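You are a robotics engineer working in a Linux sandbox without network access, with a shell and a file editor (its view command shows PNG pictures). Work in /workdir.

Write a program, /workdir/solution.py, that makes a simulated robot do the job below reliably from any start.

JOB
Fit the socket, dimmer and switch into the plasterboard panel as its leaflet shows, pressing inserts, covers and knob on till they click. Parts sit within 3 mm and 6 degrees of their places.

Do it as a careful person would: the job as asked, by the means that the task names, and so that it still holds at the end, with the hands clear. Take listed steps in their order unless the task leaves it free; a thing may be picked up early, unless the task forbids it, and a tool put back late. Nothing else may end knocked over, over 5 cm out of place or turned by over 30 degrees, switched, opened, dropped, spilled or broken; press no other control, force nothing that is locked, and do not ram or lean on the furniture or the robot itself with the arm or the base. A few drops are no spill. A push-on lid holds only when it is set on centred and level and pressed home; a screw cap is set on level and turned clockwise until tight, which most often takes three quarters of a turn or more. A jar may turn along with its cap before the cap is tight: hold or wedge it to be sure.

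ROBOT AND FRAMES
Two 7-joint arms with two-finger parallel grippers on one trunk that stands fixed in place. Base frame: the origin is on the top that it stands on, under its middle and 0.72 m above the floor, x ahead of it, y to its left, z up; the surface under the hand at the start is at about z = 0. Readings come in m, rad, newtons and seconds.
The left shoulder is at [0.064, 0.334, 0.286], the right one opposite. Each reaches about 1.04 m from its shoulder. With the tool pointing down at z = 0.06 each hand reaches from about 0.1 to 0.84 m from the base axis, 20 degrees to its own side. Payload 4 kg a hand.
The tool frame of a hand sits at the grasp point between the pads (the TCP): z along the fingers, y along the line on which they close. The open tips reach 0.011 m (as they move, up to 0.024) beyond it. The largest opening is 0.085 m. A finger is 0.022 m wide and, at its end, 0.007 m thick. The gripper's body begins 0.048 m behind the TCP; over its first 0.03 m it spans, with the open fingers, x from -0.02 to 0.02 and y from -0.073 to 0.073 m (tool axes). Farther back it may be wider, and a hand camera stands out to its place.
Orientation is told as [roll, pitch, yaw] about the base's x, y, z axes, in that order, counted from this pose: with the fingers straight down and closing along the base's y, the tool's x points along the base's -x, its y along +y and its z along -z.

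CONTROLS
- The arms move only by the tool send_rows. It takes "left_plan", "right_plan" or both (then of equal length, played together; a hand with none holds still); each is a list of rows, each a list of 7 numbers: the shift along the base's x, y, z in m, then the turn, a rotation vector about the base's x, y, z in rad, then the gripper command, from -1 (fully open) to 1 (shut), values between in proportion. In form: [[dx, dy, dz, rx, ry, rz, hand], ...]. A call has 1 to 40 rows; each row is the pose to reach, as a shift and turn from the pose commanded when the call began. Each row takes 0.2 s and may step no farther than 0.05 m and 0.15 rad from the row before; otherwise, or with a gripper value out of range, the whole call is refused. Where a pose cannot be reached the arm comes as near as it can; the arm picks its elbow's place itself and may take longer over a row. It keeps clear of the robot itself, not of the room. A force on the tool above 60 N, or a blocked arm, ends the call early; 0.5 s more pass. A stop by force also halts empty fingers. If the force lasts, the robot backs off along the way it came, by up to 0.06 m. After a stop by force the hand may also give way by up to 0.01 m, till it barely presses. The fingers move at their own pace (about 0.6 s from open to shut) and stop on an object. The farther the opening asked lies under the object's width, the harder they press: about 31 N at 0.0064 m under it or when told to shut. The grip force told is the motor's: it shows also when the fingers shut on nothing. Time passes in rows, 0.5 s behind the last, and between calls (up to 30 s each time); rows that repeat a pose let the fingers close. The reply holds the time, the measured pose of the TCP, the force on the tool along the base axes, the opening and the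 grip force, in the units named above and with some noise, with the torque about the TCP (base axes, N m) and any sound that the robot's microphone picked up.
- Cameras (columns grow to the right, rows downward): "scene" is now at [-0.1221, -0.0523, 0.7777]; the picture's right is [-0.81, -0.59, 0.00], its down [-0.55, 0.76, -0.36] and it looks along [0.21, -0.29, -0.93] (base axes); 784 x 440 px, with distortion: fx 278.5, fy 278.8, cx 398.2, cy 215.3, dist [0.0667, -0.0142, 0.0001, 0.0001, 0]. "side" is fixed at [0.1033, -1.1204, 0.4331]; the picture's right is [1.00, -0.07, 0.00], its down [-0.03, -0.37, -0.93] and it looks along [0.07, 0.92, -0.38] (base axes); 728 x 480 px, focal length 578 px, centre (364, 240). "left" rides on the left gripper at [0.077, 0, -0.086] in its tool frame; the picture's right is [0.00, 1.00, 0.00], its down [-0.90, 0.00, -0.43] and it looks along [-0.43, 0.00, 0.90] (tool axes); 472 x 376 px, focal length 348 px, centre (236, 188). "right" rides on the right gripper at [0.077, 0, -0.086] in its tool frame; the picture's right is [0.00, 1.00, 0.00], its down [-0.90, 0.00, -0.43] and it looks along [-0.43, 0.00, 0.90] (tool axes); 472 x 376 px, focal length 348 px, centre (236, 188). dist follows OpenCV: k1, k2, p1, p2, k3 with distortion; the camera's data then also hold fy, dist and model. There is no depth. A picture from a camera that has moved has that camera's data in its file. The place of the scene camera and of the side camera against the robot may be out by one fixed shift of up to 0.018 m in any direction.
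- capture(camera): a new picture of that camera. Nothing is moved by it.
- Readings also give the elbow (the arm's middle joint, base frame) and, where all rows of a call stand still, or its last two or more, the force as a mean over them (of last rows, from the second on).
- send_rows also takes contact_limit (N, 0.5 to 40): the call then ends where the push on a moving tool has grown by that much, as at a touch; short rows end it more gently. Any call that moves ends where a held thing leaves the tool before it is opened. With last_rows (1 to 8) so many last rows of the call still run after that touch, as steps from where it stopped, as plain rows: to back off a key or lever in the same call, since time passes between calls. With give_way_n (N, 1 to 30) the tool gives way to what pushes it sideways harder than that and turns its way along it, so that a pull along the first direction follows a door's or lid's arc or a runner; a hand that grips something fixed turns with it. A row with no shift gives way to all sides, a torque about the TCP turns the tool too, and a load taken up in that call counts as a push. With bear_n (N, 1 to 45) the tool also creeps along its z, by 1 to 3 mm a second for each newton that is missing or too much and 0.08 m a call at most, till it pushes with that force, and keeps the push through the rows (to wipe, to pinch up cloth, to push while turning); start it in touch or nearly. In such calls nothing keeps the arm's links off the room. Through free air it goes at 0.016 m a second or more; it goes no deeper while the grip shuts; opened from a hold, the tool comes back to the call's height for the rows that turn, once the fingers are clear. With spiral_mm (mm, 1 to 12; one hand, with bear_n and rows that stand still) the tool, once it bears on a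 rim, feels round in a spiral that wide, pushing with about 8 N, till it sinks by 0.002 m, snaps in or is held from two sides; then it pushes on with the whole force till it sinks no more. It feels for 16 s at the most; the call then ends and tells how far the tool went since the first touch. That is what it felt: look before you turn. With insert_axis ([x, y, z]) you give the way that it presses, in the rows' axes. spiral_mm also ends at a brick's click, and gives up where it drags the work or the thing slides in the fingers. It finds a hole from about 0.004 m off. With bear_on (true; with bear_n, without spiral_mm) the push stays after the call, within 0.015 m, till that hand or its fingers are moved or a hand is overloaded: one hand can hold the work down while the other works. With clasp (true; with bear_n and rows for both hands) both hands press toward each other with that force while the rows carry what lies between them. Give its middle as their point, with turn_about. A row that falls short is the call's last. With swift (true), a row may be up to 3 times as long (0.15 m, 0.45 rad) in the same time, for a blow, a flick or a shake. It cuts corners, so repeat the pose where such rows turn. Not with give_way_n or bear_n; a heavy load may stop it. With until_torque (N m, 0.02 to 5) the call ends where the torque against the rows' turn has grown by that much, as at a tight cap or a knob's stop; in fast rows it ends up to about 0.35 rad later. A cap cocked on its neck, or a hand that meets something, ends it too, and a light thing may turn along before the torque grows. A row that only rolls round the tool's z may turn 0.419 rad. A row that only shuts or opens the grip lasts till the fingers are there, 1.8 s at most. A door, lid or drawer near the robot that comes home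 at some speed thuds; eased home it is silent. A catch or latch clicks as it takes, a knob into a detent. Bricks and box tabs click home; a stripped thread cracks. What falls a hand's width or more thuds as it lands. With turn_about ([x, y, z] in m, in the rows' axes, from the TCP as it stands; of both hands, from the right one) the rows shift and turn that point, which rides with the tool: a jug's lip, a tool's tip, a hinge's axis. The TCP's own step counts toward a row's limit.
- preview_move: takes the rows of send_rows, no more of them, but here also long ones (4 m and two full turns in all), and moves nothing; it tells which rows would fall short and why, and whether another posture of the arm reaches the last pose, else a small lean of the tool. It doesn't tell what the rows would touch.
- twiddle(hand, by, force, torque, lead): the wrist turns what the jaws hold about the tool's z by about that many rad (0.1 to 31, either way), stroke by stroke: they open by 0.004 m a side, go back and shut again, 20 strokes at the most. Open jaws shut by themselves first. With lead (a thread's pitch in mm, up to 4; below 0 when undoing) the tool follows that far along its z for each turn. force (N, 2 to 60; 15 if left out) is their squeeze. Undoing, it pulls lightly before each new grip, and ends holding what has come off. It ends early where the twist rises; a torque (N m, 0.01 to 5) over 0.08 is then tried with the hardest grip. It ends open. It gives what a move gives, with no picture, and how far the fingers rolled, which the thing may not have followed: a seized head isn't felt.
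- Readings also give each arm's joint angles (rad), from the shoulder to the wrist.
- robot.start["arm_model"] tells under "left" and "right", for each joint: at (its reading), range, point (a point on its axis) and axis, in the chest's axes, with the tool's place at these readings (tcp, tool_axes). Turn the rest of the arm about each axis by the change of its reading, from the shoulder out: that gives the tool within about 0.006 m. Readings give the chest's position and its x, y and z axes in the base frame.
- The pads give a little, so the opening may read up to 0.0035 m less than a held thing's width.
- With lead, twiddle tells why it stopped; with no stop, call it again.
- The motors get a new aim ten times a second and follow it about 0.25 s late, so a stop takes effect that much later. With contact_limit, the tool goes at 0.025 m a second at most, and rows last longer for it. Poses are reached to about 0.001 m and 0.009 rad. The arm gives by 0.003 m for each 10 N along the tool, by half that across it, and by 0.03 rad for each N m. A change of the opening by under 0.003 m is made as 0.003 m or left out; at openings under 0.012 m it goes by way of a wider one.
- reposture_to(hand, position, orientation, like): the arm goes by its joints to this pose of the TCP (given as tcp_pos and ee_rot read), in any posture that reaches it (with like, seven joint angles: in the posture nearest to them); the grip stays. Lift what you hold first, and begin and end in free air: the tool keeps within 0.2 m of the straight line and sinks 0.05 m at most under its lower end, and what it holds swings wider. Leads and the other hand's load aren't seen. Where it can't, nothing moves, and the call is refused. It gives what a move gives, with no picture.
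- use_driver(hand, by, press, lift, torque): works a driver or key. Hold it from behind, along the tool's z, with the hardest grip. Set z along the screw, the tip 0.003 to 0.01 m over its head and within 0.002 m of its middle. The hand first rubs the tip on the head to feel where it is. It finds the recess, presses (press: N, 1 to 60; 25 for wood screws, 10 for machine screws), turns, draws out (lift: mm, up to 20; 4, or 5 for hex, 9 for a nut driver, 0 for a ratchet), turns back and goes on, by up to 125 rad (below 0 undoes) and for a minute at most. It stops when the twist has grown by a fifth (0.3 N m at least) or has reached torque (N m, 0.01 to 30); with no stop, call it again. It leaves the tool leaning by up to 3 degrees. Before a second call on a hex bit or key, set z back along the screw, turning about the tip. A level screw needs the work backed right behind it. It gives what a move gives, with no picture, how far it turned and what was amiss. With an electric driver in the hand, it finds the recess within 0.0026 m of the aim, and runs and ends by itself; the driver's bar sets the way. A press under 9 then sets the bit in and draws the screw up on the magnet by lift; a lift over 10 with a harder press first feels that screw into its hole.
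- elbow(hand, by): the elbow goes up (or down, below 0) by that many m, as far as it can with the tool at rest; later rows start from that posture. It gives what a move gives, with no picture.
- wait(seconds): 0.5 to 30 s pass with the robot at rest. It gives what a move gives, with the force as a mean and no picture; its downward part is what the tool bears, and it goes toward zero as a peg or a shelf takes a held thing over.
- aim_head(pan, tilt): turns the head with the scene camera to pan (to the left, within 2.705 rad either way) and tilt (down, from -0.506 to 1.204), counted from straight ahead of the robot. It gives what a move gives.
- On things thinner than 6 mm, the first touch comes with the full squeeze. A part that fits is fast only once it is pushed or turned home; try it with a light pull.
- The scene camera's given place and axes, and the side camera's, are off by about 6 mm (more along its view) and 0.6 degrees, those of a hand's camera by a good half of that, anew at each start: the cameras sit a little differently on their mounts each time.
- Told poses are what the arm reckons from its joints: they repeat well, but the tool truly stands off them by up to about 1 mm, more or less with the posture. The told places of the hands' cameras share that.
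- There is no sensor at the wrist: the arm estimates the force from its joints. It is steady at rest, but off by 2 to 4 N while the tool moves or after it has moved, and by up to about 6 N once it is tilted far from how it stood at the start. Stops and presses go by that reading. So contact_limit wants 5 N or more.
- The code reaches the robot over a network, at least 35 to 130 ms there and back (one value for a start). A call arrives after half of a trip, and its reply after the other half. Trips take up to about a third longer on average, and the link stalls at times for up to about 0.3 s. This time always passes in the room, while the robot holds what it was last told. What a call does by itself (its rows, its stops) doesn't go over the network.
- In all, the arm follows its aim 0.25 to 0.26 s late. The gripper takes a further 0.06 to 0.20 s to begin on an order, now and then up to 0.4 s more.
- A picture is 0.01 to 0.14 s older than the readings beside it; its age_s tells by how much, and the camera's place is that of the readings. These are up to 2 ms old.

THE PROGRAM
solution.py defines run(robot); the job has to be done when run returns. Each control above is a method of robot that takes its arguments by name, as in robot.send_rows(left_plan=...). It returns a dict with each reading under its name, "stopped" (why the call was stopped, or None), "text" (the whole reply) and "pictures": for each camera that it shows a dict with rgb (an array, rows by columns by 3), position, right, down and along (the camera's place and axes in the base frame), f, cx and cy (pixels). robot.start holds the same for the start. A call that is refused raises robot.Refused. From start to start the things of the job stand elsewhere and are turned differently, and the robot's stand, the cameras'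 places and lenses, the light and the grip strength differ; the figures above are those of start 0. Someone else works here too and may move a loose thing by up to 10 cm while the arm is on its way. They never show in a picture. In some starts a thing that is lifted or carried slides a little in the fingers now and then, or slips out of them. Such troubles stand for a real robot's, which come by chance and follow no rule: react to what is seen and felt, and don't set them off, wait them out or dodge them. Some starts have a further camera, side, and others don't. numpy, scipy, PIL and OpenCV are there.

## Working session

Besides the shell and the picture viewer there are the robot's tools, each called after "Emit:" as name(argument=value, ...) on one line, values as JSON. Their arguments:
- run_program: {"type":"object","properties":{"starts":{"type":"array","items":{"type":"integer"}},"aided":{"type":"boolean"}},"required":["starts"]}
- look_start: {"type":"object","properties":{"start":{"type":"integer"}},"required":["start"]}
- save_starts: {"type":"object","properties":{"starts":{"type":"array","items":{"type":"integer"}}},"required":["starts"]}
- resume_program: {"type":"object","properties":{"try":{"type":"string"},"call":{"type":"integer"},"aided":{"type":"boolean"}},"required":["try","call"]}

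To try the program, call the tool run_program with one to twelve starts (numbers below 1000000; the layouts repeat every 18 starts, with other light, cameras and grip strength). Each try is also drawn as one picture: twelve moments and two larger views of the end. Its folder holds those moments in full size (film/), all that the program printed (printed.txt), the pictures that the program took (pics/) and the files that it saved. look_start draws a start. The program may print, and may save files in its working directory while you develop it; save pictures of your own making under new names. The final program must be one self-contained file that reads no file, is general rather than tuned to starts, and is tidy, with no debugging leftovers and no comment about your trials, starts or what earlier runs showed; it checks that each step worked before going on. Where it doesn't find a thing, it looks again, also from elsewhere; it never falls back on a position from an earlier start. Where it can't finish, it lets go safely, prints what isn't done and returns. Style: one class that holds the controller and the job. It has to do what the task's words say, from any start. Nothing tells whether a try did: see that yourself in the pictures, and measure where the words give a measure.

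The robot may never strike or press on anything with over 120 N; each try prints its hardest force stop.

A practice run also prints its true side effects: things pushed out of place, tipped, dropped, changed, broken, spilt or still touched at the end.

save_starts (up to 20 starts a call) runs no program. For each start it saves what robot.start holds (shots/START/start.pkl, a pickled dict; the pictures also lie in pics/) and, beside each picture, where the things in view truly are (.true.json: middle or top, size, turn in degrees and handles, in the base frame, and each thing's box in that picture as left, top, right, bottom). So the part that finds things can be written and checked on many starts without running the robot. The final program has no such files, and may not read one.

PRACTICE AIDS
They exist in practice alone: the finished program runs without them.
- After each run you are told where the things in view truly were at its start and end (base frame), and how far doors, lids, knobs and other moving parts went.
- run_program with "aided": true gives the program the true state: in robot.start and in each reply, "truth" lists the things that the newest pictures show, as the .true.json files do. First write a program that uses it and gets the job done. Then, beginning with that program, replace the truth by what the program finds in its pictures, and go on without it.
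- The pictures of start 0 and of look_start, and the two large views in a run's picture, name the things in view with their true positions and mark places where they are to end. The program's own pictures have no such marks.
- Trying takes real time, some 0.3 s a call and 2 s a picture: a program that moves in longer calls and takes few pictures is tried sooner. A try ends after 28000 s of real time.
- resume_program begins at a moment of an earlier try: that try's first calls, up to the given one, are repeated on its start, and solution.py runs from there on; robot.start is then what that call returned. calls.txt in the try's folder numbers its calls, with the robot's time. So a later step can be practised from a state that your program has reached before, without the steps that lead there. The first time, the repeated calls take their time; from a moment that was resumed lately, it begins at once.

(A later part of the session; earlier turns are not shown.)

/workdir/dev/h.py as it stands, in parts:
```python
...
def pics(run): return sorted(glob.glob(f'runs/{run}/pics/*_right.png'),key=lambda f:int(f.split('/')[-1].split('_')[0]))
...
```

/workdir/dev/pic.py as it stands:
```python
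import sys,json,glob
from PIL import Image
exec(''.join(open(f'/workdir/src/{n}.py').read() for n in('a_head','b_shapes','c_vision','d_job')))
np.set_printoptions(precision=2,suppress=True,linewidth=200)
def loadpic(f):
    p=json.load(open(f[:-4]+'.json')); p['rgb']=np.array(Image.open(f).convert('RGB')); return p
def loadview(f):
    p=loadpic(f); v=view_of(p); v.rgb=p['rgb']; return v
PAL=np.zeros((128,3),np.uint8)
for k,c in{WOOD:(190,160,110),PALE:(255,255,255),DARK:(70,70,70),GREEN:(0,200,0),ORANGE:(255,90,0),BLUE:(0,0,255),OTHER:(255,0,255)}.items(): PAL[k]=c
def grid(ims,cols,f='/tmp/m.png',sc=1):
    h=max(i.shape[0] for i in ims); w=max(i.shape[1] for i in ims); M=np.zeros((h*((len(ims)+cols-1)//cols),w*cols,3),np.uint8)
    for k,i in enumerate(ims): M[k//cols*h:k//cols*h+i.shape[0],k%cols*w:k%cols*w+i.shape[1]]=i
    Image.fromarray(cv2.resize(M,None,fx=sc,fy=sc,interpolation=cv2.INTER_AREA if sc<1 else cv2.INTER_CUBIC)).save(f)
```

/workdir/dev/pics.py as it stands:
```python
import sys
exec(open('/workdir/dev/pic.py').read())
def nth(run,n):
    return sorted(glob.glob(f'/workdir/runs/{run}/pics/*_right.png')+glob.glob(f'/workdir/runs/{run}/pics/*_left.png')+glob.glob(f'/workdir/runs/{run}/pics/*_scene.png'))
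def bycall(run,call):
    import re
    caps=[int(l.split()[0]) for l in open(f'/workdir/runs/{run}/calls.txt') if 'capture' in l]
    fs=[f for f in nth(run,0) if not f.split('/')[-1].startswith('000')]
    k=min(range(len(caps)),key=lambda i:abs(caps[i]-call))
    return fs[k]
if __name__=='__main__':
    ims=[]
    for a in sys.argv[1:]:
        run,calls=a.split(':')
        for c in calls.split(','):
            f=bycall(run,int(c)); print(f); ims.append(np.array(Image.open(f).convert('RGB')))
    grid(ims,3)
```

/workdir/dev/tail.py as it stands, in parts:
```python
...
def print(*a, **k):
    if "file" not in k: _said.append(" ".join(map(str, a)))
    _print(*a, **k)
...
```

View /tmp/m.png

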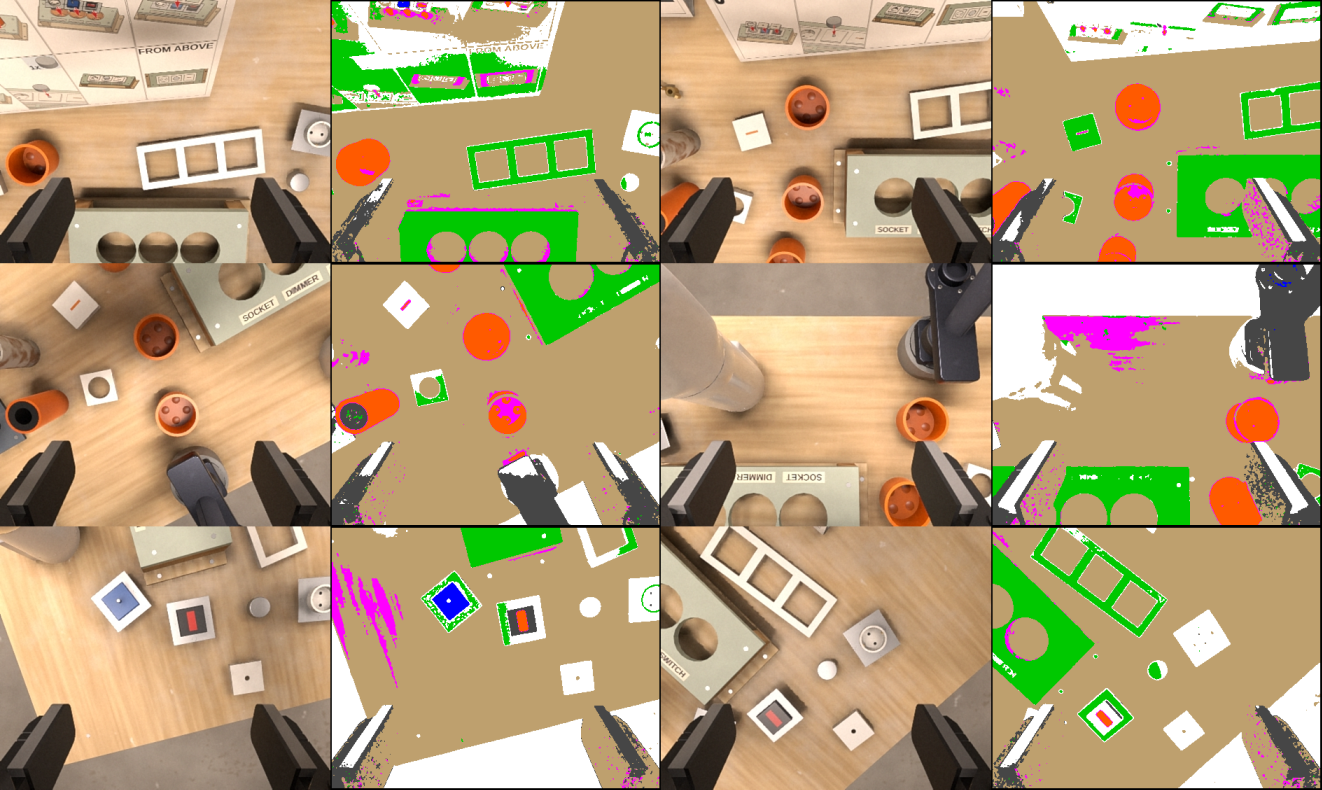

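```bash
cd /workdir; python - <<'E'
exec(open('dev/pic.py').read())
exec(open('dev/pics.py').read().split("if __name__")[0])
ims=[]
for c in (280,285,288,292,295):
    f=bycall('046_start117',c); v=loadview(f); print(f); ims+=[v.rgb]
ims.append(PAL[v.colours&127])
grid(ims,3)
E
grep -n "capture" runs/046_start117/calls.txt | sed -n 62,70p
```

```text
/workdir/runs/046_start117/pics/318_right.png
/workdir/runs/046_start117/pics/326_right.png
/workdir/runs/046_start117/pics/326_right.png
/workdir/runs/046_start117/pics/330_right.png
/workdir/runs/046_start117/pics/333_right.png
274:274 438.2 s capture
278:278 445.8 s capture
280:280 448.9 s capture
288:288 463.7 s capture
291:291 466.4 s capture
294:294 471.9 s capture
297:297 475.9 s capture
301:301 500.1 s capture
304:304 502.8 s capture
```

View /tmp/m.png

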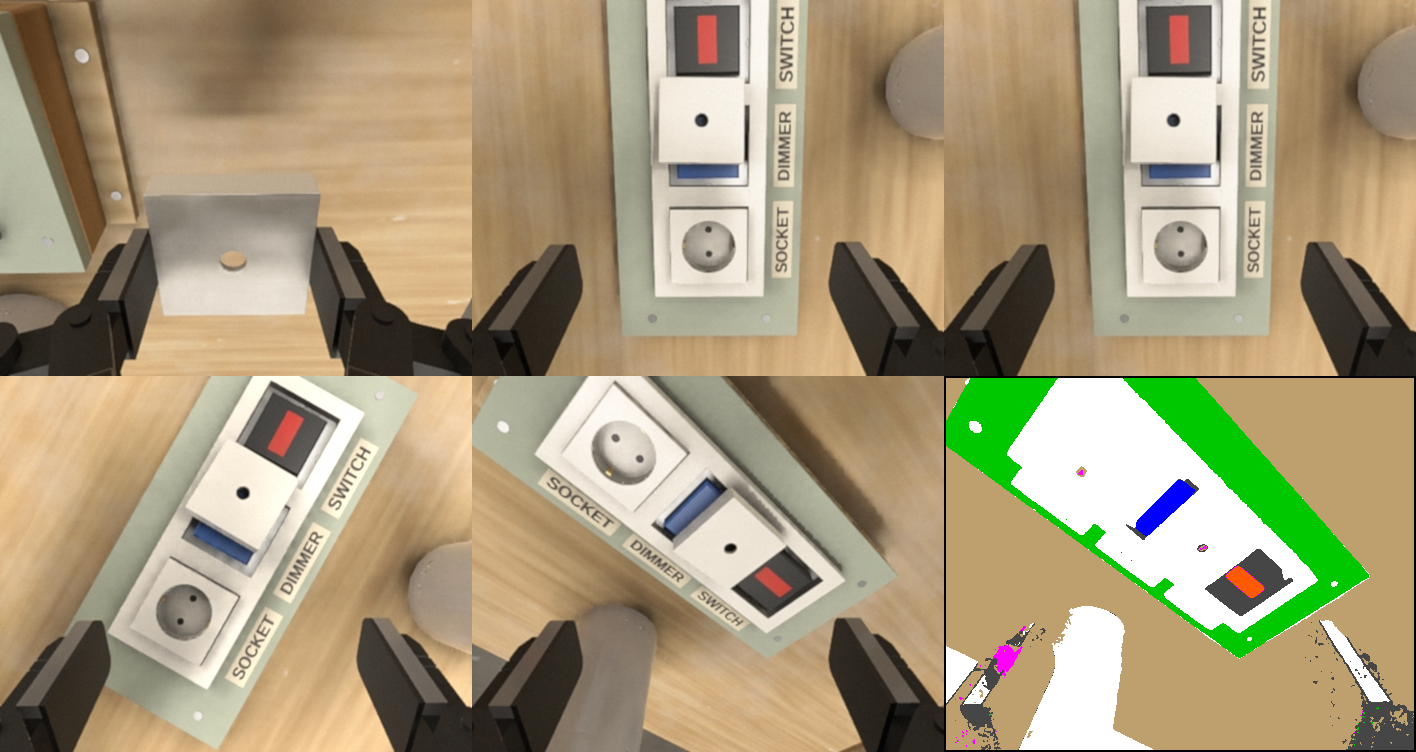

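```bash
cd /workdir; wc -l src/*.py dev/tail.py; cat src/a_head.py src/b_shapes.py
```

```text
  255 src/a_head.py
  171 src/b_shapes.py
  294 src/c_vision.py
  837 src/d_job.py
   69 dev/tail.py
 1626 total
"""Fits a socket, a dimmer and a switch into a plasterboard panel.

The order is the leaflet's: wall boxes, inserts, frame, covers, knob.  Things are
found by their colours and then measured by fitting their edges in the pictures.
Lengths are in metres, and poses are 4 x 4 matrices in the base frame.
"""
import contextlib
import functools
import itertools
from collections import namedtuple
from types import SimpleNamespace

import cv2
import numpy as np
from scipy.optimize import least_squares
from scipy.spatial.transform import Rotation

HANDS = ("left", "right")
WOOD, PALE, DARK, GREEN, ORANGE, BLUE, OTHER, BARE = 1, 2, 4, 8, 16, 32, 64, 128
GREY = PALE | DARK
ANY = 127

BOARD_TOP = 0.056
PITCH = 0.071
FULL_OPENING = 0.085
WRIST, FOREARM, UPPER_ARM = 0.3096, 0.314, 0.421
CAMERA = np.array([0.077, 0.0, -0.086])
DOWN = np.diag([-1.0, 1.0, -1.0, 1.0])
LEANS = (0.0, *np.outer((0.07, 0.14, 0.21, 0.28, 0.35, 0.48, 0.6), (-1, 1)).flat)
STEEP_LEANS = np.arange(-12, 13) * 0.115
HOVER = 0.065
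ATTEMPTS = 20
PARKED = (-0.6, 0.1, 0.0, 1.7, 0.0, 1.35, 0.0)

# How far a part may be off, along and about three axes, when its edges are fitted.
FIRM = (0.0015, 0.0005, 0.001, 0.005, 0.02, 0.01)
SLID = (0.006, 0.001, 0.006, 0.02, 0.15, 0.03)
SPUN = (0.001, 0.0005, 0.001, 0.005, 0.01, 0.05)
DRIFTED = (0.0007, 0.0007, 0.0002, 0.001, 0.001, 0.004)

CELL = 0.004
MAP_CORNER = np.array([-0.4, -1.1])
MAP_SIZE = (350, 550)
MAP_LEVELS = (0.0, 0.015, 0.03, 0.05, 0.075, 0.1, 0.13, 0.16, 0.2, 0.24)
TALLEST = 0.28
CARRY_LEVELS = (0.06, 0.078, 0.098, 0.115, 0.145, 0.18, 0.23, TALLEST + 0.02)

# A grasp is the tool's pose in the thing's frame.  A final plan's goal is on the panel.
Hold = namedtuple("Hold", "grip lean grasp")
Plan = namedtuple("Plan", "cost part hold goal final")


# Geometry

def wrap(angle, period=2 * np.pi):
    return (angle + period / 2) % period - period / 2


def shifted(x=0.0, y=0.0, z=0.0, yaw=0.0):
    cos, sin = np.cos(yaw), np.sin(yaw)
    return np.array([[cos, -sin, 0, x], [sin, cos, 0, y], [0, 0, 1, z], [0, 0, 0, 1]])


def nudge(step):
    """The pose made of a shift (first three numbers) and a rotation vector."""
    pose = shifted(*step[:3])
    pose[:3, :3] = Rotation.from_rotvec(step[3:]).as_matrix()
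    return pose


def offset(start, end):
    """The shift and the turn, along and about the base's axes, from one pose to another."""
    turn = Rotation.from_matrix(end[:3, :3] @ start[:3, :3].T).as_rotvec()
    return np.r_[end[:3, 3] - start[:3, 3], turn]


def moved(pose, step):
    result = nudge(step) @ pose
    result[:3, 3] = pose[:3, 3] + step[:3]
    return result


def within(start, end, distance, angle):
    step = offset(start, end)
    return np.linalg.norm(step[:3]) < distance and np.linalg.norm(step[3:]) < angle


def apart(pose, other):
    """The level distance between two poses."""
    return np.linalg.norm(pose[:2, 3] - other[:2, 3])


def raised(pose, height):
    return shifted(z=height) @ pose


def tool_pose(point, yaw, lean, roll=0.0):
    """The tool pointing down, but for a lean about the line on which the fingers close."""
    return shifted(*point, yaw) @ nudge([0, 0, 0, roll, 0, 0]) @ nudge([0, 0, 0, 0, lean, 0]) @ DOWN


def backed(tool, distance):
    return tool @ shifted(z=-distance)


def carried(pose, points):
    return points @ pose[:3, :3].T + pose[:3, 3]


def heading(pose):
    return np.arctan2(-pose[0, 1], pose[1, 1])


def circle(diameter, x=0.0, y=0.0, corners=24):
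    angles = np.arange(corners) * 2 * np.pi / corners
    return np.c_[np.cos(angles), np.sin(angles)] * diameter / 2 + (x, y)


def rectangle(length, width=None, x=0.0, y=0.0):
    half = np.array([length, width or length]) / 2
    return np.array([[-1, -1], [1, -1], [1, 1], [-1, 1]]) * half + (x, y)


def rim(outline, z, spacing=0.003):
    """Points along an outline at a height, each followed by its tangent."""
    rows = []
    for start, end in zip(outline, np.roll(outline, -1, axis=0)):
        length = np.linalg.norm(end - start)
        count = max(1, round(length / spacing))
        for share in (np.arange(count) + 0.5) / count:
            rows.append([*(start + share * (end - start)), z, *((end - start) / length), 0])
    return np.array(rows)


def dots(outline, z, spacing=0.012):
    return rim(outline, z, spacing)[:, :3]


def ring(diameter, z, count=8, x=0.0):
    return np.c_[circle(diameter, x, corners=count), np.full(count, z)]


def skin(solids):
    """Points along the upper and lower edges of prisms."""
    return np.vstack([dots(outline, z, 0.008) for outline, *ends in solids for z in ends])


def lattice(steps, heights):
    return np.array(list(itertools.product(steps, steps, heights)))


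def corners(solid):
    outline, bottom, top = solid
    return np.array([[*corner, z] for corner in outline for z in (bottom, top)])


def hidden(points, eye, pose, solid):
    """Which of the points a convex prism hides from the eye."""
    outline, bottom, top = solid
    sides = np.roll(outline, -1, axis=0) - outline
    normals = np.c_[sides[:, 1], -sides[:, 0]] / np.linalg.norm(sides, axis=1, keepdims=True)
    limits = np.r_[(normals * outline).sum(axis=1), top, -bottom] - 0.0004
    normals = np.r_[np.c_[normals, np.zeros(len(normals))], [[0, 0, 1], [0, 0, -1]]]
    back = np.linalg.inv(pose)
    start = carried(back, points) @ normals.T - limits
    rate = carried(back, eye) @ normals.T - limits - start
    crossing = -start / np.where(np.abs(rate) < 1e-9, 1e-9, rate)
    enters = np.where(rate < 0, crossing, 0).max(axis=1)
    return enters < np.where(rate < 0, 1, crossing).min(axis=1)


def fingertip(opening):
    """How far the fingertips reach beyond the TCP."""
    return np.sqrt(0.0571 ** 2 - (opening / 2 - 0.0049) ** 2) - 0.0325


def finger_solids(opening):
    """The pads and knuckles, in the tool frame."""
    tip = fingertip(opening)
    pieces = ((0.022, 0.008, 0.0, 0.019), (0.022, 0.014, 0.019, 0.038),
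              (0.038, 0.033, 0.038, 0.07))
    return [(rectangle(wide, thick, y=side * (opening + thick) / 2), tip - far, tip - near)
            for wide, thick, near, far in pieces for side in (-1, 1)]


@functools.lru_cache(None)
def hand_points(opening):
    """Points on the fingers, the gripper, its camera and the wrist, in the tool frame."""
    return skin([*finger_solids(opening),
                 (rectangle(0.04, max(opening + 0.062, 0.125)), -0.1, -0.048),
                 (rectangle(0.1, 0.09, x=-0.01), -0.16, -0.075),
                 (rectangle(0.04, x=0.08), -0.12, -0.078),
                 (rectangle(0.09, x=0.045), -0.17, -0.13),
                 (circle(0.1, corners=12), -0.25, -0.2),
                 (circle(0.14, corners=12), -0.35, -0.3)])


def wrist_radii(rise):
    """The nearest to the shoulder and the farthest that the wrist goes at ease, at that rise."""
    folded = max(0.258 ** 2 - rise ** 2, 0) ** 0.5
    upright = max(FOREARM ** 2 - (UPPER_ARM - rise) ** 2, 0) ** 0.5 + 0.015
    return max(folded, upright), max(0.71 ** 2 - rise ** 2, 0) ** 0.5


def holds(grips, leans=LEANS):
    """Each grip at each lean."""
    result = []
    for grip, lean in itertools.product(grips, leans):
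        tips = tool_pose((0, 0, 0.011 * abs(np.sin(lean))), grip.turn, lean)
        result.append(Hold(grip, lean, grip.frame @ backed(tips, fingertip(grip.width))))
    return result


def resting(form, pose):
    """The pose, raised or lowered till the thing lies on the bench."""
    return raised(pose, -min(carried(pose, corners(solid))[:, 2].min() for solid in form.solids))


def standing(pose):
    """Whether a thing at that pose stands on its feet on the bench."""
    return pose[2, 2] > 0.998 and pose[2, 3] < 0.003


def middle_of(form, pose):
    return pose @ shifted(z=form.height / 2)


def cells(points):
    indices = np.rint((points[..., :2] - MAP_CORNER) / CELL).astype(int)
    return indices.clip(0, np.array(MAP_SIZE) - 1)


def height_at(heights, points):
    return heights[tuple(np.moveaxis(cells(points), -1, 0))]


def disc(radius):
    return cv2.getStructuringElement(cv2.MORPH_ELLIPSE, (2 * round(radius / CELL) + 1,) * 2)


def relief(parts):
    """The map of the heights of these parts."""
    prisms = [carried(part.pose, corners(solid)) for part in parts for solid in part.form.solids]
    heights = np.zeros(MAP_SIZE, np.float32)
    for prism in sorted(prisms, key=lambda prism: prism[:, 2].max()):
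        outline = cv2.convexHull(np.int32(cells(prism)[:, ::-1]))
        cv2.fillConvexPoly(heights, outline, float(prism[:, 2].max()))
    return heights


def clearance(heights, points):
    """How far the lowest of the points stays above a map of heights."""
    return (points[:, 2] - height_at(heights, points)).min()


# The things of the job

def shape(solids, edges, spots, period, **handling):
    """A kind of thing, with its origin in the middle of its underside and its x along the panel.

    solids   convex prisms: (outline, bottom, top)
    edges    what a fit follows
    spots    (points, colours, least share of them); the first hold however it is turned
    period   the turn after which its outline is the same, 0 if it is round
    chamfer  how far beside the edges they may show
    marks    edges that tell its turn where its outline does not, and the turns to try
    under    more edges, for when it has fallen over
    lying    its tilt when it lies on its side
    grips    the ways in which the jaws can hold it
    fronts   grips by which it is set on its feet, if they are not these
    backs    grips from its underside
    regrips  grips so high up that it can go all the way home in the jaws
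    home     its height on the panel
    entry    the height above home at which it may first touch,
    mouth    at which it has to be in line,
    inside   and below which it is in
    floor    the height of what lies under the fingertips there
    guide    the part that it is lined up with, if not the whole panel
    repeat   the turn after which it fits its place again, 0 if any turn will do
    play     how far it may end turned
    clicks   whether it clicks home
    spins    whether it can turn in the fingers on its way in
    """
    defaults = {"chamfer": 0.0, "marks": None, "under": np.empty((0, 6)), "lying": np.pi / 2,
                "fronts": handling.get("grips"), "backs": (), "regrips": (), "guide": None,
                "repeat": period, "play": 0.06, "clicks": True, "spins": False}
    return SimpleNamespace(solids=solids, edges=np.vstack(edges), spots=spots, period=period,
                           height=max(top for *_, top in solids), **{**defaults, **handling})


def grips(width, height, turns, places=((0, 0),), seats=True, side=np.eye(4)):
    """Grips by the jaws' gap, the fingertips' place and their turn; not all suit the panel."""
    frames = [shifted(*place, height) @ side for place in places]
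    return [SimpleNamespace(width=width, frame=frame, turn=turn, seats=seats)
            for frame in frames for turn in turns]


def thing(form, pose, merit=2.0, view=None, **more):
    """A shape at a pose, with the merit of its fit and the view that it was last measured in."""
    return SimpleNamespace(form=form, pose=pose, merit=merit, view=view, **more)


def insert(boss, top, details, spots, period, turns, extra=(), **handling):
    body, plate = rectangle(0.04), rectangle(0.070)
    return shape(
        [(rectangle(0.036), 0, 0.002), (body, 0.002, 0.02), (circle(0.054), 0.02, 0.028),
         (plate, 0.028, 0.0289), (boss, 0.0289, top), *extra],
        [rim(plate, 0.0289), rim(boss, top), rim(boss, 0.0293, 0.006), *details],
        [*spots, (dots(rectangle(0.063), 0.029), GREY, 0.7),
         (dots(rectangle(0.077), 0.029), ANY - GREY, 0.5),
         (dots(rectangle(0.09), 0.015), WOOD, 0.3)],
        period, grips=grips(0.044, 0.0305, turns), fronts=grips(0.07, 0.016, SQUARE),
        backs=grips(0.07, 0.037, SQUARE, side=DOWN), lying=1.04,
        under=np.vstack([rim(body, 0.002), rim(rectangle(0.036), 0)]),
        home=0.0297, entry=0.028, mouth=0.028, inside=0.025, floor=BOARD_TOP, play=0.019,
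        **handling)


def cover(detail, spots, period, **handling):
    face = rectangle(0.0549)
    return shape(
        [(face, 0, 0.014)], [rim(face, 0.014), rim(face, 0, 0.009), detail],
        [(ring(0.046, 0.014), PALE, 0.8), *spots, (dots(rectangle(0.049), 0.014), PALE, 0.8),
         (dots(rectangle(0.061), 0.014), ANY - PALE, 0.5),
         (dots(rectangle(0.075), 0.007), WOOD, 0.3)],
        period, grips=grips(0.055, 0.006, SQUARE), regrips=grips(0.055, 0.0103, SQUARE),
        backs=grips(0.055, 0.011, SQUARE, side=DOWN),
        under=np.vstack([rim(face, 0, 0.005), rim(rectangle(0.045), 0)]),
        home=0.059, mouth=0.009, inside=0.006, floor=0.068, guide="frame", **handling)


SQUARE = np.arange(4) * np.pi / 2
ROUND = np.arange(16) * np.pi / 8
GANGS = (-PITCH, 0.0, PITCH)
BOARD = rectangle(0.300, 0.140)
LABEL_Y = -0.0562
PIN_HOLES = np.vstack([rim(circle(0.005, x, corners=12), 0.03) for x in (-0.0095, 0.0095)])
KNOCK_OUTS = np.vstack([rim(circle(0.015, *middle, corners=16), 0.003)
                        for middle in rectangle(0.026)])
SWITCH_STRIPE = rim(rectangle(0.0304, 0.0122), 0.0405, 0.002)
ROCKER_STRIPE = rim(rectangle(0.021, 0.0038), 0.0143, 0.0015)

PANEL = shape(
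    [(BOARD, 0, BOARD_TOP), (rectangle(0.34, 0.14), 0, 0.012)],
    [rim(BOARD, BOARD_TOP, 0.005), *(rim(circle(0.068, x), BOARD_TOP) for x in GANGS),
     *(rim(rectangle(0.060, 0.0153, x, LABEL_Y), BOARD_TOP, 0.004) for x in GANGS)],
    [(ring(0.12, BOARD_TOP, 16), GREEN, 0.25),
     (np.vstack([ring(0.056, BOARD_TOP, x=x) for x in GANGS]), ANY - GREEN, 0.7),
     (dots(rectangle(0.284, 0.084, y=0.001), BOARD_TOP, 0.03), GREEN, 0.7),
     (dots(rectangle(0.28, 0.01, y=-LABEL_Y), BOARD_TOP, 0.04), GREEN, 0.7),
     (dots(rectangle(0.19, 0.008, y=LABEL_Y), BOARD_TOP, 0.02), ANY - GREEN, 0.4),
     (dots(rectangle(0.32, 0.16), BOARD_TOP, 0.04), ANY - GREEN, 0.7)], 2 * np.pi)

PLAIN_BOARD = SimpleNamespace(solids=[(rectangle(0.294, 0.134), BOARD_TOP, BOARD_TOP)])
HOLES_AND_LABELS = SimpleNamespace(solids=[
    (outline, BOARD_TOP, BOARD_TOP) for x in GANGS
    for outline in (circle(0.072, x), rectangle(0.064, 0.019, x, LABEL_Y))])

SHAPES = {
    "wall box": shape(
        [(circle(0.0675), 0, 0.046), (circle(0.0705), 0.046, 0.047)],
        [rim(circle(0.0707, corners=48), 0.047), rim(circle(0.0619, corners=48), 0.047),
         rim(circle(0.068), 0.003, 0.009)],
        [(ring(0.05, 0.047, 12), ORANGE, 0.45), (ring(0.03, 0.047), ORANGE | OTHER, 0.7),
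         (ring(0.065, 0.047, 16), ORANGE | OTHER, 0.7),
         (ring(0.061, 0.003, 16), ORANGE | OTHER, 0.7),
         (ring(0.082, 0.047, 16), ANY - ORANGE - OTHER, 0.35), (ring(0.1, 0.024, 16), WOOD, 0.3)],
        0, marks=(KNOCK_OUTS, np.arange(-30, 30) * np.pi / 120),
        under=rim(circle(0.0675, corners=48), 0.003),
        grips=grips(0.067, 0.035, ROUND), backs=grips(0.067, 0.022, ROUND, side=DOWN),
        home=0.0103, entry=0.046, mouth=0.046, inside=0.043, floor=BOARD_TOP, repeat=np.pi / 2,
        clicks=False),
    "socket insert": insert(
        circle(0.0443, corners=32), 0.0401, [rim(circle(0.0382, corners=32), 0.0401)],
        [(np.vstack([ring(0.041, 0.04), ring(0.008, 0.04)]), GREY, 0.75)],
        np.pi, ROUND, marks=(PIN_HOLES, SQUARE[:2]), spins=True),
    "dimmer insert": insert(
        rectangle(0.0441), 0.0383, [], [(ring(0.032, 0.038), BLUE, 0.7)],
        np.pi / 2, SQUARE, [(circle(0.006, corners=8), 0.038, 0.055)]),
    "switch insert": insert(
        rectangle(0.0441), 0.0384, [SWITCH_STRIPE],
        [(ring(0.005, 0.04, 4), ORANGE, 0.7), (dots(rectangle(0.024, 0.005), 0.04), ORANGE, 0.7),
         (dots(rectangle(0.036, 0.026), 0.04), GREY, 0.7)],
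        np.pi, SQUARE, marks=(SWITCH_STRIPE, SQUARE[:2])),
    "frame": shape(
        [*((rectangle(0.223, 0.0122, y=y), 0, 0.012) for y in (-0.0344, 0.0344)),
         *((rectangle(0.0122, 0.081, x=x), 0, 0.012) for x in (-0.1054, 0.1054)),
         *((rectangle(0.0144, 0.081, x=x), 0, 0.012) for x in (-PITCH / 2, PITCH / 2))],
        [rim(rectangle(0.223, 0.081), 0.0119, 0.004),
         *(rim(rectangle(0.0566, x=x), 0.0119, 0.004) for x in GANGS)],
        [(ring(0.075, 0.012, 12), PALE, 0.5),
         (np.vstack([ring(0.04, 0.012, x=x) for x in GANGS]), ANY - PALE, 0.6),
         *((dots(rectangle(0.069, x=x), 0.012, 0.015), PALE, 0.72) for x in GANGS),
         (dots(rectangle(0.232, 0.09), 0.012, 0.03), ANY - PALE, 0.6)],
        np.pi,
        grips=[*grips(0.081, 0.003, SQUARE[::2], [(x, 0) for x in (0, -0.02, 0.02, -0.036, 0.036)]),
               *grips(0.0122, 0.003, SQUARE[::2], [(0, -0.0344), (0, 0.0344)], seats=False)],
        home=BOARD_TOP, entry=0.03, mouth=0.0027, inside=0.0007, floor=BOARD_TOP, clicks=False),
    "socket cover": cover(
        rim(circle(0.0384, corners=32), 0.0139), [(ring(0.026, 0.014), ANY - PALE, 0.7)],
        np.pi / 2, entry=0.012),
    "dimmer cover": cover(
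        rim(circle(0.0088, corners=16), 0.014),
        [(ring(0.017, 0.014, 12), PALE, 0.9), (ring(0.003, 0.014, 4), ANY - PALE - ORANGE, 0.5)],
        np.pi / 2, entry=0.026),
    "switch rocker": cover(
        ROCKER_STRIPE,
        [(dots(rectangle(0.02, 0.014), 0.014, 0.02)[::2], PALE, 0.9),
         (dots(rectangle(0.018, 0.0005), 0.014, 0.005), ORANGE | WOOD | OTHER, 0.6)],
        np.pi, marks=(ROCKER_STRIPE, SQUARE[:2]), entry=0.012),
    "knob": shape(
        [(circle(0.035), 0, 0.015), (circle(0.0329), 0.015, 0.016)],
        [rim(circle(0.0332, corners=48), 0.016), rim(circle(0.036, corners=10), 0, 0.02)],
        [(np.vstack([ring(0.012, 0.016), ring(0.028, 0.016)]), GREY, 0.85),
         (ring(0.04, 0.016, 16), ANY - PALE, 0.7), (ring(0.056, 0.008, 16), WOOD, 0.5)],
        0, chamfer=0.0005,
        grips=grips(0.035, 0.005, ROUND), backs=grips(0.035, 0.012, ROUND, side=DOWN),
        home=0.0737, entry=0.011, mouth=0.011, inside=0.008, floor=0.073),
}

WALL_BOX = SHAPES["wall box"]
STEPS = (("wall box", 0), ("wall box", 1), ("wall box", 2),
         ("socket insert", 0), ("dimmer insert", 1), ("switch insert", 2), ("frame", 1),
         ("socket cover", 0), ("dimmer cover", 1), ("switch rocker", 2), ("knob", 1))
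```

```bash
cd /workdir; cat src/c_vision.py
```

```text
# Pictures

def project(view, points, pose=None):
    pose = view.pose if pose is None else pose
    local = (points - pose[:3, 3]) @ pose[:3, :3]
    return local[..., :2] / np.maximum(local[..., 2:], 1e-3) * view.focal + view.centre


def colours_at(view, points):
    """The colour class of each point's pixel: 0 outside the picture or behind the fingers."""
    pixels = np.rint(project(view, points)).astype(int)
    rows, columns = view.colours.shape
    return view.colours[pixels[..., 1].clip(0, rows - 1), pixels[..., 0].clip(0, columns - 1)]


def chroma(rgb):
    """Log ratios red to green and green to blue, and the log of the brightness."""
    logs = np.log(cv2.GaussianBlur(rgb.astype(np.float32), (0, 0), 0.7) + 4)
    return np.dstack([logs[..., 0] - logs[..., 1], logs[..., 1] - logs[..., 2], logs.mean(axis=2)])


def bench_tint(tints):
    """The bench's own chroma in a picture, by which the camera's colour cast is removed."""
    samples = tints.reshape(-1, 3)[::7]
    tint = np.array([0.16, 0.29, 5.0])
    for radius in (0.12, 0.08, 0.05, 0.05):
        near = np.linalg.norm(samples[:, :2] - tint[:2], axis=1) < radius
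        if near.mean() < 0.03:
            break
        tint = np.median(samples[near], axis=0)
    return tint


def classify(tints):
    """Colour classes from chroma that is counted from the bench's.

    Wood is also BARE where it is surely the bench: well lit, smooth and part of a wide patch.
    """
    red, yellow, light = np.moveaxis(tints, 2, 0)
    pallor = -(0.15 * red + 0.25 * yellow) / 0.085
    green = 0.6 * yellow - red
    classes = np.select(
        [(red > 0.2) & (light > -2.3), pallor > 1.6, (pallor > 0.5) & (green > 0.042),
         (pallor > 0.52) & (light > -0.55), pallor > 0.52, (pallor > -0.9) & (abs(green) < 0.08)],
        [ORANGE, BLUE, GREEN, PALE, DARK, WOOD], OTHER)
    smoothed = cv2.GaussianBlur(light, (0, 0), 1)
    smooth = cv2.morphologyEx(smoothed, cv2.MORPH_GRADIENT, np.ones((5, 5))) < 0.16
    plain = (-0.6 < pallor) & (pallor < 0.25) & (abs(green) < 0.05) & (light > -0.55) & smooth
    plain = cv2.erode(cv2.medianBlur(plain.astype(np.uint8), 5), np.ones((3, 3)))
    _, patches, stats, _ = cv2.connectedComponentsWithStats(plain)
    return (classes + BARE * (plain & (stats[patches, cv2.CC_STAT_AREA] > 1500))).astype(np.uint8)


def view_of(picture):
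    """A picture without distortion, with its colour classes and its camera's told pose."""
    focal = np.array([picture["f"], picture.get("fy", picture["f"])])
    centre = np.array([picture["cx"], picture["cy"]]) - 0.5
    rgb = picture["rgb"]
    if "dist" in picture:
        lens = np.array([[focal[0], 0, centre[0]], [0, focal[1], centre[1]], [0, 0, 1]])
        rgb = cv2.undistort(rgb, lens, np.array(picture["dist"], float))
    told = np.eye(4)
    told[:3] = np.array([picture[key] for key in ("right", "down", "along", "position")]).T
    tints = chroma(rgb)
    colours = np.pad(classify(tints - bench_tint(tints))[2:-2, 2:-2], 2)
    opponents = np.float32([[1 / 3, 0.8, -0.6], [1 / 3, 0, 1.2], [1 / 3, -0.8, -0.6]])
    image = cv2.GaussianBlur(rgb.astype(np.float32), (0, 0), 0.6) @ opponents
    return SimpleNamespace(told=told, pose=told, focal=focal, centre=centre, colours=colours,
                           image=image)


def carve(skyline, view):
    """Lowers a map of heights to where the camera sees past it onto the bare bench."""
    for height in MAP_LEVELS:
        rows, columns = np.nonzero(skyline > height)
        points = np.c_[np.c_[rows, columns] * CELL + MAP_CORNER, np.full(len(rows), height)]
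        free = colours_at(view, points) & BARE > 0
        skyline[rows[free], columns[free]] = height


def spot_shares(view, spots, places, yaws):
    """For each place and yaw, the share of the spots in sight that has the right colour."""
    points, wanted, _ = spots
    turned = (points[:, 0] + 1j * points[:, 1]) * np.exp(1j * yaws)[:, None]
    heights = np.broadcast_to(points[:, 2], turned.shape)
    found = colours_at(view, places[:, None] + np.stack([turned.real, turned.imag, heights], -1))
    in_sight = np.maximum((found > 0).sum(axis=1), 0.7 * len(points))
    return (found & wanted > 0).sum(axis=1) / in_sight


def sightings(view, form, level=0.0, most=5):
    """Rough poses, the best first, at which a thing standing at that level shows its colours."""
    eye = view.pose[:3, 3]
    size = np.ptp(form.edges[:, 1])
    stride = max(2, round(size / 30 * view.focal[0] / eye[2]))
    rows, columns = np.nonzero(view.colours[::stride, ::stride])
    rays = np.c_[(np.c_[columns, rows] * stride - view.centre) / view.focal, np.ones(len(rows))]
    rays = rays @ view.pose[:3, :3].T
    rays = rays[rays[:, 2] < -0.6 * np.linalg.norm(rays, axis=1)]
    places = eye + rays * ((level + form.height - eye[2]) / rays[:, 2:])
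    places[:, 2] = level
    yaws, scores = np.zeros(len(places)), np.zeros(len(places))
    for number, spots in enumerate(form.spots):
        if number == 1 and form.period:
            turns = np.arange(0, form.period - 0.01, np.pi / 30)
            yaws = np.tile(turns, len(places))
            places, scores = places.repeat(len(turns), axis=0), scores.repeat(len(turns))
        batches = np.array_split(np.arange(len(places)), len(places) // 20000 + 1)
        shares = np.concatenate([spot_shares(view, spots, places[i], yaws[i]) for i in batches])
        good = shares >= spots[2]
        places, yaws, scores = places[good], yaws[good], (scores + shares)[good]
    poses = []
    while len(places) and len(poses) < most:
        best = scores.argmax()
        gaps = np.linalg.norm(places - places[best], axis=1)
        turn = wrap(yaws - yaws[best], form.period or 1)
        alike = (gaps < size / 4) & (abs(turn) < 0.4) & (scores > scores[best] - 0.05)
        poses.append(shifted(*places[alike].mean(axis=0), yaws[best] + turn[alike].mean()))
        places, yaws, scores = (values[gaps > size / 2] for values in (places, yaws, scores))
    return poses


def edge_profiles(view, points, tangents, reach):
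    """Pixels, normals, and the contrast across the edge at quarter pixels along each normal."""
    pixels = project(view, points)
    along = project(view, points + 1e-4 * tangents) - pixels
    along /= np.linalg.norm(along, axis=1, keepdims=True) + 1e-12
    normals = along[:, ::-1] * (1, -1)
    steps = np.arange(-4 * reach - 3, 4 * reach + 4) / 4
    lines = pixels[:, None] + steps[:, None] * normals[:, None]
    values = sum(cv2.remap(view.image, (lines + side * along[:, None]).astype(np.float32), None,
                           cv2.INTER_CUBIC, borderMode=cv2.BORDER_REPLICATE) for side in (-1, 0, 1))
    return pixels, normals, np.linalg.norm(values[:, 6:] - values[:, :-6], axis=2) / 3


def fit_edges(view, form, pose, spread, axes=None, screens=()):
    """Moves a pose, within about the spread along and about the axes, onto the picture's edges.

    screens are things that may hide edges.  Returns the pose, the share of the edges in
    sight that were found, and those edges with their pixels; None if too few are in sight.
    """
    axes = pose if axes is None else axes
    local = np.linalg.inv(axes) @ pose
    spread = np.array(spread)
    outline = form.edges if pose[2, 2] > 0.9 else np.vstack([form.edges, form.under])
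    random = np.random.default_rng(0)
    step = np.zeros(6)

    def pose_at(units):
        return axes @ nudge(units * spread) @ local

    for stage in range(4):
        pose = pose_at(step)
        points = carried(pose, outline[:, :3])
        shown = colours_at(view, points) > 0
        for screen in [thing(form, pose), *screens]:
            for solid in screen.form.solids:
                shown &= ~hidden(points, view.pose[:3, 3], screen.pose, solid)
        if shown.sum() < 20:
            return None
        edges, points = outline[shown], points[shown]
        pixels = project(view, points)
        motion = np.stack([project(view, carried(pose_at(step + 0.01 * unit), edges[:, :3]))
                           - pixels for unit in np.eye(6)], axis=2) / 0.01
        reach = 2 if stage else int(min(2.5 * np.linalg.norm(motion, axis=(1, 2)).max(), 60)) + 2
        _, normals, contrast = edge_profiles(view, points, edges[:, 3:] @ pose[:3, :3].T, reach)
        slopes = np.einsum("ni,nij->nj", normals, motion)
        index = np.arange(len(points))
        if stage == 0:
            for width in (1.0, 0.5, 0.25, 0.12, 0.06):
                blur = max(width * reach / 5, 0.5)
                merit = cv2.GaussianBlur(contrast / (contrast + 12), (0, 1), blur)
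                tries = np.vstack([step, step + width * random.normal(size=(1200, 6))])
                slots = np.rint(4 * (tries @ slopes.T + reach)).astype(int).clip(0, 8 * reach)
                step = tries[np.argmax(merit[index, slots].mean(1) - 0.004 * (tries ** 2).sum(1))]
            continue
        before, middle, after = contrast[:, :-2], contrast[:, 1:-1], contrast[:, 2:]
        offsets = np.arange(1 - 4 * reach, 4 * reach) / 4
        peaks = np.where((middle > before) & (middle >= after), np.minimum(middle, 30), 0)
        best = (peaks * np.exp(-(offsets / 1.5) ** 2)).argmax(axis=1)
        before, middle, after = (values[index, best] for values in (before, middle, after))
        curvature = np.minimum(before - 2 * middle + after, -1e-6)
        misses = offsets[best] + (before - after) / curvature / 8
        trust = np.clip((peaks[index, best] - 4) / 12, 0, 1)
        change = np.zeros(6)
        for _ in range(5):
            weights = trust / (1 + ((misses - slopes @ change) / 0.4) ** 2)
            weighted = slopes.T * weights
            change = np.linalg.solve(weighted @ slopes + np.eye(6), weighted @ misses - step)
        step = step + change
    slack = form.chamfer * view.focal[0] / np.linalg.norm(points - view.pose[:3, 3], axis=1)
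    found = (trust > 0.1) & (abs(misses - slopes @ change) < 0.9 + slack)
    return SimpleNamespace(pose=pose_at(step), support=found.mean(), points=edges[found, :3],
                           pixels=(pixels + misses[:, None] * normals)[found],
                           normals=normals[found])


def turned_by_marks(view, form, pose):
    """The pose turned so that the thing's marks lie on edges in the picture."""
    if form.marks is None:
        return pose
    marks, turns = form.marks

    def merit(turned):
        contrast = edge_profiles(view, carried(turned, marks[:, :3]),
                                 marks[:, 3:] @ turned[:3, :3].T, 1)[2].max(axis=1)
        return np.mean(contrast / (contrast + 10))

    return max((pose @ shifted(yaw=turn) for turn in turns), key=merit)


def detections(view, form, level=0.0):
    """Fits of all things of one shape that stand upright at that level."""
    fits = []
    for pose in sightings(view, form, level):
        spread = (0.002, 0.002, 0.0003, 0.002, 0.002, 0.06 if form.period else 1e-4)
        fit = fit_edges(view, form, pose, spread)
        if fit is None or fit.support < 0.72:
            continue
        fit.pose = turned_by_marks(view, form, fit.pose)
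        place, yaw = fit.pose[None, :3, 3], np.array([heading(fit.pose)])
        shares = [spot_shares(view, spots, place, yaw)[0] for spots in form.spots]
        if all(share >= spots[2] for share, spots in zip(shares, form.spots)):
            fit.merit = fit.support + np.mean(shares)
            fits.append(fit)
    return fits


def painted(view, form, pose):
    """The mask of the pixels that a thing covers."""
    mask = np.zeros_like(view.colours)
    for solid in form.solids:
        outline = np.int32(np.rint(project(view, carried(pose, corners(solid)))))
        cv2.fillConvexPoly(mask, cv2.convexHull(outline), 1)
    return mask


def behind(view, heights):
    """The mask of the pixels that look onto something in a map of heights."""
    rows, columns = np.indices(view.colours.shape)
    rays = np.dstack([(np.dstack([columns, rows]) - view.centre) / view.focal, np.ones(rows.shape)])
    rays, eye = rays @ view.pose[:3, :3].T, view.pose[:3, 3]
    rays = rays / np.minimum(rays[..., 2:], -0.01)
    return np.any([height_at(heights, eye + rays * (level - eye[2])) > level + 0.003
                   for level in np.arange(0, eye[2], 0.01)], axis=0)


def most_novel(views, form, points):
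    """The point round which the views show the most novel pixels, and the share of these."""
    shares = np.zeros(len(points))
    for view in views:
        distance = np.linalg.norm(points.mean(axis=0) - view.pose[:3, 3])
        size = 0.4 * np.ptp(form.edges[:, 1]) * view.focal[0] / distance
        blurred = cv2.GaussianBlur(np.pad(view.novelty[1:-1, 1:-1].clip(0), 1), (0, 0), size)
        columns, rows = np.rint(project(view, points)).astype(int).T
        inside = (0 <= rows) & (rows < len(blurred)) & (0 <= columns) & (columns < blurred.shape[1])
        shares[inside] += blurred[rows[inside], columns[inside]] / len(views)
    return points[shares.argmax()], shares.max()


def silhouettes(views, form, point):
    """Poses, however turned, with the middle near a point, that best cover the novel pixels."""
    random = np.random.default_rng(0)
    lift = shifted(z=-form.height / 2)

    def scored(pose):
        masks = [painted(view, form, pose @ lift) for view in views]
        return sum(view.novelty[mask > 0].sum() for view, mask in zip(views, masks)), pose

    field = [scored(shifted(*point, yaw) @ nudge([0, 0, 0, 0, tilt, 0]))
             for tilt in (0, form.lying, np.pi) for yaw in ROUND]
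    for width, count in ((1.0, 32), (0.7, 20), (0.5, 12), (0.3, 8), (0.2, 5)):
        for _ in range(30):
            steps = width * random.normal(size=(len(field), 6)) * np.repeat([0.005, 0.1], 3)
            field = [max(old, scored(moved(old[1], step)), key=lambda entry: entry[0])
                     for old, step in zip(field, steps)]
        field = sorted(field, key=lambda entry: entry[0])[-count:]
    turns = SQUARE[:2] if form.period == np.pi else [0]
    return [pose @ flip @ shifted(yaw=turn) @ lift
            for _, pose in field for flip in (np.eye(4), DOWN) for turn in turns]


def fit_views(views, form, pose, screens):
    """A thing fitted to the edges in several views; edges that are missing cost it merit."""
    for size in (1.0, 0.4, 0.1):
        spread = size * np.array([0.002, 0.002, 0.002, 0.05, 0.05, 0.05 if form.period else 1e-4])
        fits = []
        for view in views:
            fit = fit_edges(view, form, pose, spread, middle_of(form, pose), screens)
            if fit and fit.support:
                pose = fit.pose
                fits.append(fit)
    found, shown = (sum(len(fit.points) / fit.support ** power for fit in fits) for power in (0, 1))
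    return thing(form, pose, merit=found - 3 * (shown - found))
```

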